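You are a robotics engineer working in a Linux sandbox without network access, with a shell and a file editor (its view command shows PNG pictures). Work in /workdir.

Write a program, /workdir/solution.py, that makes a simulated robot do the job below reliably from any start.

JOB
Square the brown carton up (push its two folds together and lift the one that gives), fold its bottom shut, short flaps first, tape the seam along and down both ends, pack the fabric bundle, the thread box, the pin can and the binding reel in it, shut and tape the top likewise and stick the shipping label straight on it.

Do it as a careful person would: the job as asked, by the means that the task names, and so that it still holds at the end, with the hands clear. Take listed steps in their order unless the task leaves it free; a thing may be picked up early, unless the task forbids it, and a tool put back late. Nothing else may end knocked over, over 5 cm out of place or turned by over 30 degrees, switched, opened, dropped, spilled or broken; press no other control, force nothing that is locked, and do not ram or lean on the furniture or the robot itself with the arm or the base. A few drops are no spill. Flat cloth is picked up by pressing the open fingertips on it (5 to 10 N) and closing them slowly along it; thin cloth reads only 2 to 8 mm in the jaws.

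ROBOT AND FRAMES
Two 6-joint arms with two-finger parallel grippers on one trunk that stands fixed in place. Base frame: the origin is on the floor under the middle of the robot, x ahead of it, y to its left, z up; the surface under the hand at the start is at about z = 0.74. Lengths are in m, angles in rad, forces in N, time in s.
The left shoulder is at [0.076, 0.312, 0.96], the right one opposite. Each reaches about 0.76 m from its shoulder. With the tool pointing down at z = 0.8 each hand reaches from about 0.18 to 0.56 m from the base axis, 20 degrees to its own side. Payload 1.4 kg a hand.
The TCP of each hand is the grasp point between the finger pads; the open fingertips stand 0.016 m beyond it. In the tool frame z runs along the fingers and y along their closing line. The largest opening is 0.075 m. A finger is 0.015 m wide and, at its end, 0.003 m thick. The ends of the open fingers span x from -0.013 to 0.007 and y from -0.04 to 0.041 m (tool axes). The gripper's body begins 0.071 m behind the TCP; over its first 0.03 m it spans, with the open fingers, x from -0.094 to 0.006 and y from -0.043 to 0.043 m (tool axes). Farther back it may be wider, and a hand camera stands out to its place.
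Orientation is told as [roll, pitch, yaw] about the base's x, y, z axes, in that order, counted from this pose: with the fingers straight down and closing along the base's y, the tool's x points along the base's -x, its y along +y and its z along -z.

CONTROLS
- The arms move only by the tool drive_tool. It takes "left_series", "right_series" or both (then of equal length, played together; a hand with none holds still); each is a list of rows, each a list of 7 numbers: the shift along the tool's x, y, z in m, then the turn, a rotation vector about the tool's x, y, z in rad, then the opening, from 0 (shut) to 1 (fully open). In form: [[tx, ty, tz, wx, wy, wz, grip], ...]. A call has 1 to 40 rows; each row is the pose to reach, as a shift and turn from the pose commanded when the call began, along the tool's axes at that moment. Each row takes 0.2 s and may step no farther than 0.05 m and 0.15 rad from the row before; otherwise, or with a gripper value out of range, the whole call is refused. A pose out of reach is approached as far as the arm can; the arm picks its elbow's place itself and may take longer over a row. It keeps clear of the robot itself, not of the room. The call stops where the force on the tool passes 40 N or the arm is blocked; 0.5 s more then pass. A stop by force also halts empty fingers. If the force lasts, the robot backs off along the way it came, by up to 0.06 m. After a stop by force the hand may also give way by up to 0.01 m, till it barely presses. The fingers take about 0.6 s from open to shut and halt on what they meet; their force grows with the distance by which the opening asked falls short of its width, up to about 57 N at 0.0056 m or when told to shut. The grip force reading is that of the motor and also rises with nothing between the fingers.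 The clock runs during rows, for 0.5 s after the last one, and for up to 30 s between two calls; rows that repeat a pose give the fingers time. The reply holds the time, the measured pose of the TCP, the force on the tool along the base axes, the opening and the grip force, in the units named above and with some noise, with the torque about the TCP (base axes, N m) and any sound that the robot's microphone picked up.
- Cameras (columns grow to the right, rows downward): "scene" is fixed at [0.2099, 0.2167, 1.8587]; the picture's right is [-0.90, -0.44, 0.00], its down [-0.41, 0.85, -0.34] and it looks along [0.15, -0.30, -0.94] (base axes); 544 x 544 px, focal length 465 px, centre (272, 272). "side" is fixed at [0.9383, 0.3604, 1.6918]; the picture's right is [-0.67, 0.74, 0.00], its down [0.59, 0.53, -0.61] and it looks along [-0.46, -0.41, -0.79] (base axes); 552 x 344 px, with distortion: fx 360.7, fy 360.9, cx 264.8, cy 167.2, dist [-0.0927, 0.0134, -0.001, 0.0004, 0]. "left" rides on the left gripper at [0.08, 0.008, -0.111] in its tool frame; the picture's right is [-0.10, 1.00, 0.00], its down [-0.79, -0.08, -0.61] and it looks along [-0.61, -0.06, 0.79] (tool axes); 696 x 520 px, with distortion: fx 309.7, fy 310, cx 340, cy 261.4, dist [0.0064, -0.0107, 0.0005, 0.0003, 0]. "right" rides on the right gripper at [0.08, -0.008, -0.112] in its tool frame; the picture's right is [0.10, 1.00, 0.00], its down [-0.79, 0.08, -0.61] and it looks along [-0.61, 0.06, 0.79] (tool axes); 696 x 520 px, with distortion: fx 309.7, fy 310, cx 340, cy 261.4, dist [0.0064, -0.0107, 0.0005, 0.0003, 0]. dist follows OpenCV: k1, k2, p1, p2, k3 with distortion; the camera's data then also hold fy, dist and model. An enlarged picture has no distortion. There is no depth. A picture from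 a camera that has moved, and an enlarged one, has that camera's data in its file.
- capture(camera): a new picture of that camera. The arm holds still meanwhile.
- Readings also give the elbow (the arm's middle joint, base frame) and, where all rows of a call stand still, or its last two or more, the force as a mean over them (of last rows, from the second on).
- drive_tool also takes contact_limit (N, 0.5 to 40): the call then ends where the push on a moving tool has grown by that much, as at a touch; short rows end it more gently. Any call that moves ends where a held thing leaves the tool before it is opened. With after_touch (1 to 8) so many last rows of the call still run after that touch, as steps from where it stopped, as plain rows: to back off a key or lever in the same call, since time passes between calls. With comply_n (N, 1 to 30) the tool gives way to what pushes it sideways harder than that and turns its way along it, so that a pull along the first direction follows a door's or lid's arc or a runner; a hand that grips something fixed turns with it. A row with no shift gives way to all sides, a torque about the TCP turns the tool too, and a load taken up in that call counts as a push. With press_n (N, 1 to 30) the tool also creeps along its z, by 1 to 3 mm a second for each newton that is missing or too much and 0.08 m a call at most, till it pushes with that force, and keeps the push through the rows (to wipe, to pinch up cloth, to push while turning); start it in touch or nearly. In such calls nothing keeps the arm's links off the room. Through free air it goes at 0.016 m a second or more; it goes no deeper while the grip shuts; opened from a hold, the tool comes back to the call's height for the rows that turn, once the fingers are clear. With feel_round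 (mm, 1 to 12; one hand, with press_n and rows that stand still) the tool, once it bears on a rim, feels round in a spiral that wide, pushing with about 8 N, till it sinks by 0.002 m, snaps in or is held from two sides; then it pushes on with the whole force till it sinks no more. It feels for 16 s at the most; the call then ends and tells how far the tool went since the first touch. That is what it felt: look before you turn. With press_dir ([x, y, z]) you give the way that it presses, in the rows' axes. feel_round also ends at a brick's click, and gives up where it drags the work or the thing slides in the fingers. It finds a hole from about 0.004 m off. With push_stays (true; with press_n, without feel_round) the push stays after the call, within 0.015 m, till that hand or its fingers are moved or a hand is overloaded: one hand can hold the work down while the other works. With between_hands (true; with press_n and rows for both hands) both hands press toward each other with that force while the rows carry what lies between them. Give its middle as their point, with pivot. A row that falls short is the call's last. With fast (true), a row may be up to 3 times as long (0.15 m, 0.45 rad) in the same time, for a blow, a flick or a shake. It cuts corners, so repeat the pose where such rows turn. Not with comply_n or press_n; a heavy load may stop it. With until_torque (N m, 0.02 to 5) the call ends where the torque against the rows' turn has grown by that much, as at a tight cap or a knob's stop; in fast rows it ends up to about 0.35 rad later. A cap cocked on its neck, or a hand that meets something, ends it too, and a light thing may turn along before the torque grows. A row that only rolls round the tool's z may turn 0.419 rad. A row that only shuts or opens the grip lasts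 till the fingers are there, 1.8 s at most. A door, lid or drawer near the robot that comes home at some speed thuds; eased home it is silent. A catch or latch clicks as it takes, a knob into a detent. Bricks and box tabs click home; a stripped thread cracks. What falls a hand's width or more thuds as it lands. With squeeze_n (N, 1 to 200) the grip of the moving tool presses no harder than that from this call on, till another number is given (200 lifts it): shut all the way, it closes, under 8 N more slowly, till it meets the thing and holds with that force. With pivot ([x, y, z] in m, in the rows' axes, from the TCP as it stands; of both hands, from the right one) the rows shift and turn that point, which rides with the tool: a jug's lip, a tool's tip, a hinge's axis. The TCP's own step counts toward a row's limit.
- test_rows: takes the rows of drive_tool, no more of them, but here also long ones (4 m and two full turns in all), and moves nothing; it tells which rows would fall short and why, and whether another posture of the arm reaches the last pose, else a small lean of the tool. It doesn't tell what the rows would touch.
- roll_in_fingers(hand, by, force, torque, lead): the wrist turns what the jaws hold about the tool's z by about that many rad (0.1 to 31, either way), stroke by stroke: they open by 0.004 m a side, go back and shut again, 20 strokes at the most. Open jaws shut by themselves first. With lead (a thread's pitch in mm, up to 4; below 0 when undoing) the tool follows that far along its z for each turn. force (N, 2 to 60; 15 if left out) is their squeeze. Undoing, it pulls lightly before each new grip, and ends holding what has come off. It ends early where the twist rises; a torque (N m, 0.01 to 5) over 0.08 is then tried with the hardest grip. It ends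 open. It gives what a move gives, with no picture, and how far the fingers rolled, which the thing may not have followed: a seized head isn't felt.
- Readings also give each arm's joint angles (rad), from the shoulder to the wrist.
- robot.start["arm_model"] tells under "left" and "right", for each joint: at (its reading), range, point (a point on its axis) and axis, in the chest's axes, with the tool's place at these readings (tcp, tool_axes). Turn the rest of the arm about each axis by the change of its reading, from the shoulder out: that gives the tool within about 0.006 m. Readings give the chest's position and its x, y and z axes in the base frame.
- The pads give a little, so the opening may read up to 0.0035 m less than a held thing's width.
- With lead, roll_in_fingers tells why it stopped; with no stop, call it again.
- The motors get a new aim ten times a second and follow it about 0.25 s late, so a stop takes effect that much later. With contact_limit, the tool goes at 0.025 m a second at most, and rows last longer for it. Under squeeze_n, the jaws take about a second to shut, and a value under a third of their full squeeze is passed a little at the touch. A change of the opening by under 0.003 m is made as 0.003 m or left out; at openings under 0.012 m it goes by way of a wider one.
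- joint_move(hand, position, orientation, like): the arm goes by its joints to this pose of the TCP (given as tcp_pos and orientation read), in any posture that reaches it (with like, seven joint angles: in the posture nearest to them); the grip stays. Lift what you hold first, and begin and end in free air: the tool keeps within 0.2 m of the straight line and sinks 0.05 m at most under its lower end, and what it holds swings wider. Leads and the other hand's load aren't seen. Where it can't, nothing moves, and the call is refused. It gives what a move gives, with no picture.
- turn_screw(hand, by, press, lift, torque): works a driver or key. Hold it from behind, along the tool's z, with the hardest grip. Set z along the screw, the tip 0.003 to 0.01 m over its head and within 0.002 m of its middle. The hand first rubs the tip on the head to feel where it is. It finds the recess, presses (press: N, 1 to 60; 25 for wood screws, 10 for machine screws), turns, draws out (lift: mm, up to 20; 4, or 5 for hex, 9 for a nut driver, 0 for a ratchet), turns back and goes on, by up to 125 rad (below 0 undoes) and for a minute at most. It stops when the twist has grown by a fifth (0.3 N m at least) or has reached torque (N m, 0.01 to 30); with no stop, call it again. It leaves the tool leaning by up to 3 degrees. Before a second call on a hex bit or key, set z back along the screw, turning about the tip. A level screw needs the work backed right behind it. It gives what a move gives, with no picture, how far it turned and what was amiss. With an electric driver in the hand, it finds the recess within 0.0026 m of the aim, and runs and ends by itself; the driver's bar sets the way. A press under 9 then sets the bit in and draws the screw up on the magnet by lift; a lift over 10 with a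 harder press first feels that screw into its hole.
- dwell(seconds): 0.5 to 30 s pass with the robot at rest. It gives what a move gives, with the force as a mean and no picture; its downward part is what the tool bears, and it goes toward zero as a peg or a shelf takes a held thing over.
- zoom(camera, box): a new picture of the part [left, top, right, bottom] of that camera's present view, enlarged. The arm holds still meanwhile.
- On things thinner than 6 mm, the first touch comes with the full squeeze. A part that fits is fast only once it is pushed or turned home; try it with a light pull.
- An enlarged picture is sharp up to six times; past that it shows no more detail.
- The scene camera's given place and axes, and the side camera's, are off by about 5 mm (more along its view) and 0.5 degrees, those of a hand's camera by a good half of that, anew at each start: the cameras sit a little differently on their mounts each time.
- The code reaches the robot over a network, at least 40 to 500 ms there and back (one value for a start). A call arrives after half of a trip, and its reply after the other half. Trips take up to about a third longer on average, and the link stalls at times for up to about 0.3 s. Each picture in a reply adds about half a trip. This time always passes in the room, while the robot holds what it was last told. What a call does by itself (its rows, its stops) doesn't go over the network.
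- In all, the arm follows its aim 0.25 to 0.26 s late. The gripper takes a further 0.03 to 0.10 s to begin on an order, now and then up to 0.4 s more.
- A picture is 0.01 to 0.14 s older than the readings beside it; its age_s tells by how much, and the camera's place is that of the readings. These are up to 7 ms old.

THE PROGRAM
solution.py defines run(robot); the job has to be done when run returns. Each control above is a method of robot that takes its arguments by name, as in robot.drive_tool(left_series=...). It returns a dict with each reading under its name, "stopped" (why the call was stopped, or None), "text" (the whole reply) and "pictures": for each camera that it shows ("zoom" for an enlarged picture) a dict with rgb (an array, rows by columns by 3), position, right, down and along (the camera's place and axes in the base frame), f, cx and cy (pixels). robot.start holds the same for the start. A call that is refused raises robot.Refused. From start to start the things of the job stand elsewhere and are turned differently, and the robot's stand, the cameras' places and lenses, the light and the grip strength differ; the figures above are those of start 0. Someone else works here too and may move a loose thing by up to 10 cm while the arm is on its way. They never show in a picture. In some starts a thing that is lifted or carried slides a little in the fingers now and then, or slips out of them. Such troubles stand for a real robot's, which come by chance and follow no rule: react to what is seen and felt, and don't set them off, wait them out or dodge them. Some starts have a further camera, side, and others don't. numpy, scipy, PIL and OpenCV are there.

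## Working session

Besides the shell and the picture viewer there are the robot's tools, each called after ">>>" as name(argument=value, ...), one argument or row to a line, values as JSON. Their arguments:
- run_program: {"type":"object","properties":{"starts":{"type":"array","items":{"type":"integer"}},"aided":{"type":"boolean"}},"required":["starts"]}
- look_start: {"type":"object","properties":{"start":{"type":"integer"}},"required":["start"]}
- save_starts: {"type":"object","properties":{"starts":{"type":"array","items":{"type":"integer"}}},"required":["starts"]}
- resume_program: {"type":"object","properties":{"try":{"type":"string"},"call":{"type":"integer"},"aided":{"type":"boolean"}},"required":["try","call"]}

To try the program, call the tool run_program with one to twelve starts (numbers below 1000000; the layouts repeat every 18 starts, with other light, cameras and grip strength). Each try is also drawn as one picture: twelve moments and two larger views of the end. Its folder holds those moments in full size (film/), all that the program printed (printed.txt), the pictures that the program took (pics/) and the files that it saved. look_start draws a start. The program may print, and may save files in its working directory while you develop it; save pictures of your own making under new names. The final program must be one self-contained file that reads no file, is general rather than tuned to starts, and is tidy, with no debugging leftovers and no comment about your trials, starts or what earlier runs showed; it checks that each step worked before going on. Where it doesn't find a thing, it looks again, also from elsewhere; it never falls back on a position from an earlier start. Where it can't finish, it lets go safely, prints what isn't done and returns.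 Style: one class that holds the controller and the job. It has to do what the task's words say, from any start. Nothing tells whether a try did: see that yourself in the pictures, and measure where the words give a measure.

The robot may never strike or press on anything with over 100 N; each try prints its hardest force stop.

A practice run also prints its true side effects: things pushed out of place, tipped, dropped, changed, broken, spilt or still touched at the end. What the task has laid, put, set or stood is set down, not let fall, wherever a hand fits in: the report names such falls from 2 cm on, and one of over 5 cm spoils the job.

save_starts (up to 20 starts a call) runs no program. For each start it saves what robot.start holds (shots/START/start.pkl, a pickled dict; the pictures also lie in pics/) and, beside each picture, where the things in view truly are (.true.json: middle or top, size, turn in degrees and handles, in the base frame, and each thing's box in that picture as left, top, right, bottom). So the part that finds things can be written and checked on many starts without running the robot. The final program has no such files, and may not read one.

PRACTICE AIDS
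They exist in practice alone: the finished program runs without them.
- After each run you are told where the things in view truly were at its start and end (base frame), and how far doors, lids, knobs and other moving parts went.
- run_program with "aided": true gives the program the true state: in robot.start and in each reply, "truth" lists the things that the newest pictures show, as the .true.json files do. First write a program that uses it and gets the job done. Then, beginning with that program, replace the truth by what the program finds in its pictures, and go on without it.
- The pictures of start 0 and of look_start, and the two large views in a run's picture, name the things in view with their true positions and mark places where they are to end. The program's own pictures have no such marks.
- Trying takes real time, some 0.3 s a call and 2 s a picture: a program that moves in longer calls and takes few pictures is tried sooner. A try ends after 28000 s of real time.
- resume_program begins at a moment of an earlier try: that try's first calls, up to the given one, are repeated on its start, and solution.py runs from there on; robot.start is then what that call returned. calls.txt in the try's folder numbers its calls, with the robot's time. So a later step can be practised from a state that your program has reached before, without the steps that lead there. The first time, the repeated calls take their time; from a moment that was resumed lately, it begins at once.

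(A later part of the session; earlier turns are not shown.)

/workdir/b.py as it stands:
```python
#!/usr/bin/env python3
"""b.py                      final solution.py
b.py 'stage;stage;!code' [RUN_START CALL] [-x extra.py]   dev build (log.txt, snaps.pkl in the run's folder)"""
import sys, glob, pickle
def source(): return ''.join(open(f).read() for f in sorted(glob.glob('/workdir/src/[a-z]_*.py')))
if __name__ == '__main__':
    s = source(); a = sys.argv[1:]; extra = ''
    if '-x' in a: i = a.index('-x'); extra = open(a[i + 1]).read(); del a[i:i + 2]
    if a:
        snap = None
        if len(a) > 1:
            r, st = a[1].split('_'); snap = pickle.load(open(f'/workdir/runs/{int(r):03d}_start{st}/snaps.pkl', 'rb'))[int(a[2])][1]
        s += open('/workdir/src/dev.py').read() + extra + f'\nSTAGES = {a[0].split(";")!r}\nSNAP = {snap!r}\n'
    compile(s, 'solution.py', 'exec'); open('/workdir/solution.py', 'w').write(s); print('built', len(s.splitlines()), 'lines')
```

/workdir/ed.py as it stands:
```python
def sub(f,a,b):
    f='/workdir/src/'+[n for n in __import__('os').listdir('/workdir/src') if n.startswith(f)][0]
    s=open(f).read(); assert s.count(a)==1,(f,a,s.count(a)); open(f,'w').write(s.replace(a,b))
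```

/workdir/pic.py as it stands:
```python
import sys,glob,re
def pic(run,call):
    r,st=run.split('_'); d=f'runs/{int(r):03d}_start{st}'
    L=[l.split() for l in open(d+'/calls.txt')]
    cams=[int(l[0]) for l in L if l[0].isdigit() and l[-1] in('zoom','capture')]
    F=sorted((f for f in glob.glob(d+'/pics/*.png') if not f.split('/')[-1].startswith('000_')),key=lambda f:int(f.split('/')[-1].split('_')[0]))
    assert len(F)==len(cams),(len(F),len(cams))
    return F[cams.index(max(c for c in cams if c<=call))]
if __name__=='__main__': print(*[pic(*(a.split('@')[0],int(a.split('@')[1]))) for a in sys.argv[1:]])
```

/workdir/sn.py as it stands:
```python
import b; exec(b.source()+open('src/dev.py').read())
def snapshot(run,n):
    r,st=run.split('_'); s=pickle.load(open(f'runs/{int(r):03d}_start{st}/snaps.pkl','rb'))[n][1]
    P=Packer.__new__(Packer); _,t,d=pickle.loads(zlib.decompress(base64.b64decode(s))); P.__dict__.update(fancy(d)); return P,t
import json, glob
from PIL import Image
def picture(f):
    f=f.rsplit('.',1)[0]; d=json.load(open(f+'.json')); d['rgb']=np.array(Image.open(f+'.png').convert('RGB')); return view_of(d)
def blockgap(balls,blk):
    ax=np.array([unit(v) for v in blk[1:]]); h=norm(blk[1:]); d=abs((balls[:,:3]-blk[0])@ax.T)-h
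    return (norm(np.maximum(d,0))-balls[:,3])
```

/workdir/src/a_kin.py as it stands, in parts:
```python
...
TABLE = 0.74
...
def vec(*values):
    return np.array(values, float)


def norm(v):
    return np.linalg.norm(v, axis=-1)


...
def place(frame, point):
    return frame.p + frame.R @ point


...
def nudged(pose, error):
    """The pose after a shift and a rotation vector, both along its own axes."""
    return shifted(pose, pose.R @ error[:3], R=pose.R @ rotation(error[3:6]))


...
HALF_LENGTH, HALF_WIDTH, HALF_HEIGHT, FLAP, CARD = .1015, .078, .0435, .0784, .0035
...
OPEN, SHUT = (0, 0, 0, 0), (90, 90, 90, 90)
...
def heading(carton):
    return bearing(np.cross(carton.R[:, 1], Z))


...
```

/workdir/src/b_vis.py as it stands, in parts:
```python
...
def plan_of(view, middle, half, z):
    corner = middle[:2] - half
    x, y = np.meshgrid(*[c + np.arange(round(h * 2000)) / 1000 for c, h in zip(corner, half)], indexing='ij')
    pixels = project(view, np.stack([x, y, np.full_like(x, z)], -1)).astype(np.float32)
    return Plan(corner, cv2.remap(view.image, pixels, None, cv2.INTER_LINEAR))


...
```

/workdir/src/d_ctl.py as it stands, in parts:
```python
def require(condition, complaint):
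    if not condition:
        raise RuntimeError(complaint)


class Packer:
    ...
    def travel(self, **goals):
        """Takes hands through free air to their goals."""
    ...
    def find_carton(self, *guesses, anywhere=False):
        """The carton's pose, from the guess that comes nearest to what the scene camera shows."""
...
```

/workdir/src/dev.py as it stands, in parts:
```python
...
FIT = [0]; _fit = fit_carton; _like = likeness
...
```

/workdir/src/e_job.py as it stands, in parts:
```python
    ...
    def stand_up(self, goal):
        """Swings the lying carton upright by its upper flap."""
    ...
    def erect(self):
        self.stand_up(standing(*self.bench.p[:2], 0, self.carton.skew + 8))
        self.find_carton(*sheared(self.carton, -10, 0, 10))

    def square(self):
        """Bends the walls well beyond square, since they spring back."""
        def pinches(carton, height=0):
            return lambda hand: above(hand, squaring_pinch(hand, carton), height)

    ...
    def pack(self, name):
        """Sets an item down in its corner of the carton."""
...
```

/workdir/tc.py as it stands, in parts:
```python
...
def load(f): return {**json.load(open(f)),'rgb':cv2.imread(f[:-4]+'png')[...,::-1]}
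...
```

```bash
cd /workdir && export OMP_NUM_THREADS=1 && python3 - <<'E'
from ed import sub
sub('a','''def sheared(carton''','''def upright(carton):
    return carton.R[2, 2] > .5


def shears(carton):
    """Whether the carton is opened, with no folded flap to keep it square."""
    return carton.skew > 3 and carton.up == carton.down == OPEN


def sheared(carton''')
sub('b',"        shears = guess.skew > 3 and guess.up == guess.down == OPEN\n","")
sub('b',"[:3 + shears],","[:3 + shears(guess)],")
sub('b','''def table_edge(plan):''','''def gapes(view, middle):
    """Whether the carton shows its shaded inside at this place, rather than a wall."""
    return np.median(plan_of(view, middle, vec(.06, .06), TABLE + 2 * HALF_WIDTH).image[..., 0]) < .7


def table_edge(plan):''')
sub('e','''        self.stand_up(standing(*self.bench.p[:2], 0, self.carton.skew + 8))
        self.find_carton(*sheared(self.carton, -10, 0, 10))
''','''        """Stands the opened carton on its top flaps."""
        if not upright(self.carton):
            self.stand_up(standing(*self.bench.p[:2], 0, self.carton.skew + 8))
            self.find_carton(*sheared(self.carton, -10, 0, 10))
''')
sub('e','''        self.travel(**{hand: pinches(self.carton, .07)''','''        self.erect()
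        self.travel(**{hand: pinches(self.carton, .07)''')
sub('e','''    def stand_on_bottom(self):
        self.stand_up(standing(*self.bench.p[:2], 0, down=SHUT))
        self.find_carton(self.carton)
''','''    def on_its_bottom(self):
        """Finds the carton, whose outline is the same on its side as on its bottom, and tells which it is."""
        middle, yaw = place(self.find_carton(self.carton), Z * FLAP / 2), heading(self.carton)
        if gapes(self.last_seen['carton'], middle):
            return upright(self.find_carton(standing(*middle[:2], yaw, down=SHUT)))
        return upright(self.find_carton(on_its_side(middle[0] + FLAP / 2, middle[1], yaw, 90, SHUT)))

    def stand_on_bottom(self):
        if not self.on_its_bottom():
            self.stand_up(standing(*self.bench.p[:2], 0, down=SHUT))
            require(self.on_its_bottom(), 'the carton does not stand on its bottom')
''')
sub('e','''                    if self.carton:
                        self.find_carton(self.carton)
''','''                    self.look_again()
''')
sub('e','''    def attempt(self, step''','''    def look_again(self):
        """Finds the carton after a mishap, in which it may have sheared, risen or fallen."""
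        if carton := self.carton:
            others = [lie(*carton.p[:2], heading(carton), skew)
                      for lie in (standing, on_its_side) for skew in (25, 45, 65, 85) if shears(carton)]
            self.find_carton(carton, *others)

    def attempt(self, step''')
E
cat > t.py <<'E'
from sn import *
from pic import pic
import sys
for d in sorted(glob.glob('runs/08*_start*'))[int(sys.argv[1])::2]:
    run=str(int(d[5:8]))+'_'+d.split('start')[1]; S=pickle.load(open(d+'/snaps.pkl','rb')); out=[]; done=set()
    for n,(name,_) in S.items():
        if name in('erect','square','fold_short_flaps','stand_on_bottom',"pack('fabric bundle')") and name not in done:
            done.add(name); P,_=snapshot(run,n); v=nudged(picture(pic(run,n)),P.scene_error); P.park=lambda:0; P.close_up=lambda *a:v
            if name=='square' and run in('83_20','80_5'): P.carton=standing(.43 if run=='83_20' else .405,-.035,0,43)
            c=P.carton
            try:
                if name[:2] in('st','pa'): r=P.on_its_bottom()
                else: P.look_again()
                f=P.carton; out.append(f'{name[:2]} {"UL"[not upright(f)]}({norm(f.p-c.p)*1000:.0f},{heading(f)-heading(c):.0f},{f.skew-c.skew:.0f}){FIT[0]:.2f}')
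            except RuntimeError: out.append(name[:2]+' FAIL')
    if out: print(run,*out)
E
(python3 t.py 0 > /tmp/a.txt & python3 t.py 1 > /tmp/b.txt; wait); cat /tmp/a.txt /tmp/b.txt
```

```text
80_0 er L(0,-0,0)0.73 sq U(0,-0,0)0.71 fo U(0,-0,0)0.75 st L(1,0,0)0.66 pa U(0,-0,0)0.71
80_4 er L(0,-0,0)0.86 sq U(0,-0,-0)0.79 fo U(0,-0,-0)0.75 st L(1,-0,0)0.78 pa U(0,-0,0)0.77
80_6 er L(0,-0,0)0.82 sq U(0,-0,0)0.72 fo U(0,0,-0)0.79 st L(0,0,0)0.72 pa U(0,0,0)0.78
81_10 er L(0,-0,0)0.84 sq U(0,-0,-0)0.70 fo U(0,0,-0)0.71 st L(0,-0,0)0.75 pa U(0,-0,0)0.75
81_12 er L(0,0,-0)0.80 sq U(0,-0,-0)0.61 fo U(0,-0,-0)0.67
81_5 er L(0,-0,0)0.76 sq U(0,-0,0)0.66 fo U(0,-0,-0)0.74 st L(0,0,0)0.65 pa U(0,-0,0)0.74
82_13 er L(0,0,-0)0.76 sq U(0,0,-0)0.71 fo U(0,-0,0)0.81 st L(0,0,0)0.70 pa U(0,0,0)0.79
82_16 er L(0,0,0)0.81 sq U(0,0,-0)0.56 fo U(0,-0,0)0.67 st L(0,-0,0)0.77 pa U(0,-0,0)0.70
82_21 er L(0,0,0)0.73 sq U(0,-0,0)0.70 fo U(0,-0,0)0.76 st L(0,0,0)0.66 pa U(0,0,0)0.75
83_19 er L(0,-0,-0)0.80 sq U(0,-0,0)0.68 fo U(0,-0,0)0.74 st L(0,-0,0)0.74 pa U(0,-0,0)0.75
83_25 er L(0,0,0)0.76 sq U(0,-0,0)0.66 fo U(0,0,-0)0.69 st L(0,-0,0)0.74 pa U(0,0,0)0.75
83_33 er L(0,0,-0)0.79 sq U(0,-0,0)0.78 fo U(0,0,-0)0.77 st L(1,-0,0)0.70 pa U(0,0,0)0.79
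80_5 er L(0,-0,-0)0.77 sq U(15,2,-7)0.43
80_8 er L(0,-0,-0)0.78 sq U(0,-0,0)0.76 fo U(0,-0,-0)0.76 st L(0,-0,0)0.68 pa U(0,0,0)0.77
81_11 er L(0,0,-0)0.82 sq U(0,0,-0)0.72 fo U(0,0,0)0.79 st L(0,-0,0)0.75 pa U(0,-0,0)0.78
81_3 er L(0,-0,-0)0.84 sq U(0,-0,0)0.65 fo U(0,0,-0)0.72 st L(0,0,0)0.77 pa U(0,0,0)0.74
81_6 er L(0,-0,0)0.82 sq U(0,-0,0)0.75 fo U(0,-0,0)0.77 st L(0,-0,0)0.75 pa U(0,0,0)0.77
82_14 er L(0,0,0)0.75 sq U(0,-0,-0)0.78 fo U(0,-0,0)0.76 st L(0,-0,0)0.66 pa U(0,0,0)0.74
82_17 er L(0,0,0)0.84 sq U(0,0,0)0.72 fo U(0,0,0)0.75 st L(0,-0,0)0.71 pa U(0,0,0)0.74
82_24 er L(0,-0,0)0.71 sq U(0,-0,0)0.69 fo U(0,-0,0)0.70 st L(0,-0,0)0.75 pa U(0,0,0)0.73
83_20 er L(0,-0,-0)0.75 sq U(6,1,-2)0.50
83_30 er L(0,-0,-0)0.70 sq U(0,0,-0)0.60 fo U(0,-0,0)0.65 st L(0,0,0)0.63 pa U(0,-0,0)0.72
83_39 er L(0,0,-0)0.75 sq U(0,-0,0)0.74 fo U(0,-0,0)0.82 st L(0,-0,0)0.71 pa U(0,0,0)0.81
```

```bash
cd /workdir && wc -l src/*.py && cat dr.py
```

```text
geo.py sphere model of arms (gap(), used by dry.py): other-arm guard triggers at gap ~.01 -> plan >=.025.
Runs 038/039: one open hand holds both short flaps fine (tips 16 mm under hinge, tilt 22, -> 105/97), but a fingertip PUSH on long flap just tips/slides carton (across-tool stiffness only .15 N/mm). Use pinch+rotate for first (far) long flap. A=right, B=left.
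Run 042 (e18.py): hold shorts (RA=frame(m*.15+e*.15-Z,x=-m), 28 mm near of centre) + left pinch far flap (tilt .9, x=u, r=.055,u=.083) -> 66deg WORKS (rest 31). A fresh crease needs ~.35-.5 Nm -> pinch the near flap too. 042_start5@65 (log 42 idx 8) = far flap pinched at 66. dry.py start run logidx.
Run 043: right fingertip push on fresh near flap fails (stiff, ~.3+ Nm); right can't pinch near flap. Seam yaw psi~-58 is natural (left works along seam, right across).
Run 044 (e20.py) LONG FLAPS WORK: left pinches far flap -> 79, release (rest 40), left pinches near flap (t=65,sg=+1,r=.06,u=.086, ff 4..8 N down) -> 81, release; left open hand (RH=frame(-Z-e*.9,x=e), u=.045) presses both: 11 N->75, 13 N->84, 19 N->89.
 044_start5@90 (log 44 idx 21) = bottom shut & held by left, C=(.4875,.006,.906), psi=-59; right hand free.
045_start5@108 (log 45 last) = gun in flip grasp 35 mm off right end wall, left holding. Gun true vs read within 3 mm. Right cam doesn't see roller.
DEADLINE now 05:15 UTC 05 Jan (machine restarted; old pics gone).
Runs 046/047 (e22.py, lib1 Gun class): tape pays out ('heard: rip' in reply text) when roller is pressed on end wall with 5.5 N (not with 2.8 N), on top with ~3 N down. Pay-out tension tiny (<1 N). Roller soft: .17 N/mm, z and m coupled; roller touches wall at u=.110, top at z=+.018 (read).
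Run 048 (e22.py): tape from wall (6 N) over the edge to u=.017 holds both flaps at 90 after left lifts. 048_start5@121 (log 48 last) = half taped, left lifted.
Run 049: tape is laid only where roller presses >=~3 N (short gaps get filled); 'heard: snap' when roller is ~.12 from last stuck point. Last wall needs left brace on far flap: only has clearance at psi -40..-45 (tip u=0,m=.055, z=-Z+.35rad-.4tang, J6 roll -100). geo.gun_spheres/gun_pose.
PLAN: short flaps+hold at psi -85; far pinch carries to -62; near pinch carries to -42; tape; two-fingertip press rotates to -90; two 90deg two-hand squeeze turns on end walls (tools sweep forward->down).
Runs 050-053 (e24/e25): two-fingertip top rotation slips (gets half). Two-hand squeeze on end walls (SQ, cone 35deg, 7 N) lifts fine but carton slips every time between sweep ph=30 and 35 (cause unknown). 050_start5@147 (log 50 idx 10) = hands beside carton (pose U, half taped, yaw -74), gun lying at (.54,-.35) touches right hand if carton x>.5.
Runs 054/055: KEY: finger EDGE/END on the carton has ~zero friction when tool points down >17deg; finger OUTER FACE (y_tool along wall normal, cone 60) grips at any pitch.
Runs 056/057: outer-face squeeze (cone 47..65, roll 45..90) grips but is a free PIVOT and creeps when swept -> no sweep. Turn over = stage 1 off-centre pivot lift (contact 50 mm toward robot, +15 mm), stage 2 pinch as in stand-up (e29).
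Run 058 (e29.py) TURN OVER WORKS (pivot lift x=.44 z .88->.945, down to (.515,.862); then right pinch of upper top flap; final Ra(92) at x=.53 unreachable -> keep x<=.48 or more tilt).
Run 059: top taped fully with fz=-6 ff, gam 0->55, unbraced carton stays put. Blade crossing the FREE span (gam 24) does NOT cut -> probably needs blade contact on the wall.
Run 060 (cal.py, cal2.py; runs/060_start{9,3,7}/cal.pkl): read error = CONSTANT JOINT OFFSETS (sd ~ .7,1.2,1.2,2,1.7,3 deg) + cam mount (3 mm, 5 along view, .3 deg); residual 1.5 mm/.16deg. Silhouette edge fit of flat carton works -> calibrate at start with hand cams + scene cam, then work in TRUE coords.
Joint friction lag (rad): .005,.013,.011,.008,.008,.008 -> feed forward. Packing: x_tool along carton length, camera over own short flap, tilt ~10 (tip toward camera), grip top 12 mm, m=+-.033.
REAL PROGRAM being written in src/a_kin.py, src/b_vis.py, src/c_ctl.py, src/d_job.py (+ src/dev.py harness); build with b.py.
CTX6: b.py 'stage;stage;!code' [RUN_START CALL] [-x extra.py] = dev build (src/dev.py writes log.txt + snaps.pkl into the run folder; snapshots at each stage start, keyed by call no.); b.py alone = final. dr.py 'stages' [starts] [-v] = dry run (Q=-q quiet; cache /tmp/mapN.pkl).
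  348 src/a_kin.py
  341 src/b_vis.py
  189 src/c_way.py
  410 src/d_ctl.py
  112 src/dev.py
  550 src/e_job.py
    4 src/z_run.py
 1954 total
#!/usr/bin/env python3
"""dr.py 'stages' starts...: kinematic dry run with perfect sensing; prints reach/clearance warnings. -v prints the log"""
import sys, pickle, os, numpy as np, b, traceback
V = '-v' in sys.argv; args = [a for a in sys.argv[1:] if a != '-v']
def one(n):
    g = {}; exec(b.source() + open('src/dev.py').read(), g); globals().update({k: v for k, v in g.items() if k[0] != '_' and k not in ('b', 'sys')})
    out = {}
    def where(): return '/'.join([f.name for f in traceback.extract_stack() if f.filename == '<string>' and f.name not in ('g', 'play', 'move', 'go', 'both', 'call', 'run', '<module>', '<genexpr>', '<lambda>', 'logged', 'attempt', 'work', 'job')][-2:])
    def warn(kind, v): k = (where(), kind); out[k] = min(out.get(k, 9), v)
    class Rb:
        Refused = OSError
        def __init__(s): s.start = pickle.load(open(f'shots/{n}/start.pkl', 'rb'))
        def drive_tool(s, **k):
            for h in SIDE:
                if h + '_series' in k:
                    a = np.array(k[h + '_series']); d = np.diff(np.vstack([np.zeros(7), a]), axis=0)
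                    if norm(d[:, :3]).max() > .05: warn('LONG ROW', 0)
                    T[0] += len(a) * .2 / (1 + ('left_series' in k and 'right_series' in k))
            T[0] += .7
            return {'stopped': None, 'text': '', **{h + '_joint angles': np.insert(solve(h, P.way[h]), 2, 0) for h in SIDE}, **{h + '_opening': .03 for h in SIDE}}
        def __getattr__(s, name): return lambda **k: {'stopped': None, 'pictures': {**s.start['pictures'], 'zoom': s.start['pictures']['scene']}}
    T = [0]; P = Packer(Rb()); P.overview = lambda: P.whole
    def search(name):
        import json, glob
        t = {x['name']: x for f in glob.glob(f'shots/{n}/**/*.true.json', recursive=True) for x in json.load(open(f))["things"]}
        t = t.get('red tape gun' if name == GUN else name) or (print(n, 'unknown', name) or {'centre': [.5, -.7], 'yaw': 0})
        P.things[name] = on(lying(*t['centre'][:2], t['yaw']), lying(-.03 * (name == GUN), -.018 * (name == GUN), 0, 0))
    P.search = search
    cache = f'/tmp/map{n}.pkl'
    if os.path.exists(cache): P.park(); P.__dict__.update(fancy(pickle.load(open(cache, 'rb'))))
    else: g['require'] = lambda *a: 0; P.map_table(); pickle.dump(plain({k: getattr(P, k) for k in ('things', 'carton', 'edge', 'room')}), open(cache, 'wb'))
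    pts = vec(.15, -.75) + np.dstack(np.indices((700, 1500))) / 1000; dep = P.over_table(pts)
    P.room = Plan(vec(.15, -.75), cv2.distanceTransform(((dep > 0) & (dep < .43) & (abs(pts[..., 1]) < .55)).astype(np.uint8), cv2.DIST_L2, 3) / 1000); P.survey = lambda *a: 0
    def req(c, m):
        if not c and any(w in m for w in ('reach', 'free way', 'no room', 'cannot be')): warn(m, 0)
    g['require'] = req
    def fc(*gs, **k):
        P.park(); P.carton = min(gs, key=lambda c: abs(c.skew - P.carton.skew)); return P.carton
    P.find_carton = fc; P.find = lambda name: P.things[name]; P.look_closely = P.gauge_gun = lambda *a: True
    g['snap'] = lambda *a: 0; g['fit_label'] = lambda v, guess, *a, **k: guess; g['taped_share'] = lambda *a: 1; P.last_seen['carton'] = None
    mv = P.move
    def move(*st, **k):
        for s in st:
            a = dict(P.way); mv(s, **k)
            for h in s:
                qa = solve(h, P.way[h]); qa = qa + P.deflection(h, qa, P.way[h].force, P.way[h].at); m = min(margin(h, P.way[h]), (qa - LOWEST).min(), (HIGHEST - qa).min())
                if m < .04: warn('margin ' + h + ' j%d' % (1 + np.minimum(solve(h, P.way[h]) - LOWEST, HIGHEST - solve(h, P.way[h])).argmin()), m)
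            for t in (.33, .67, 1):
                B = {h: P.balls(h, solve(h, a[h]) * (1 - t) + solve(h, P.way[h]) * t, P.way[h].grip) for h in SIDE}
                if (d := ball_gap(*B.values())) < .022: warn('arms', d)
                for h in s:
                    if (d := post_gap(B[h], P.posts('carton', *P.things))) < .01: warn('trunk ' + h, d)
                    if LABEL in P.things and 'take_label' not in where() and (d := post_gap(B[h], carried(P.things[LABEL], POSTS[LABEL]))) < .012: warn('feeder ' + h, d)
    P.move = move
    if os.path.exists('dr_patch.py'): exec(open('dr_patch.py').read(), g, {'P': P})
    try:
        for name in args[0].split(';'): exec('self.' + name + '()' * (name[-1] != ')') if name[0] != '!' else name[1:], g, {'self': P})
    except Exception as e: out[('EXC', repr(e) + str([f.name for f in traceback.extract_tb(e.__traceback__)][-3:]))] = 0
    return '\n'.join([l for l in LOG if V or 'SPOT' in l or 'ZONE' in l] * ('-q' not in os.environ.get('Q', '')) + [f'{n}: {T[0]:.0f}s ' + '; '.join(f'{k[0]} {k[1]} {v:.3f}' for k, v in out.items())])
if __name__ == '__main__':
    from multiprocessing import Pool
    with Pool(2, maxtasksperchild=1) as p:
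        for r in p.imap(one, [int(a) for a in args[1:]] or range(18)): print(r)
```

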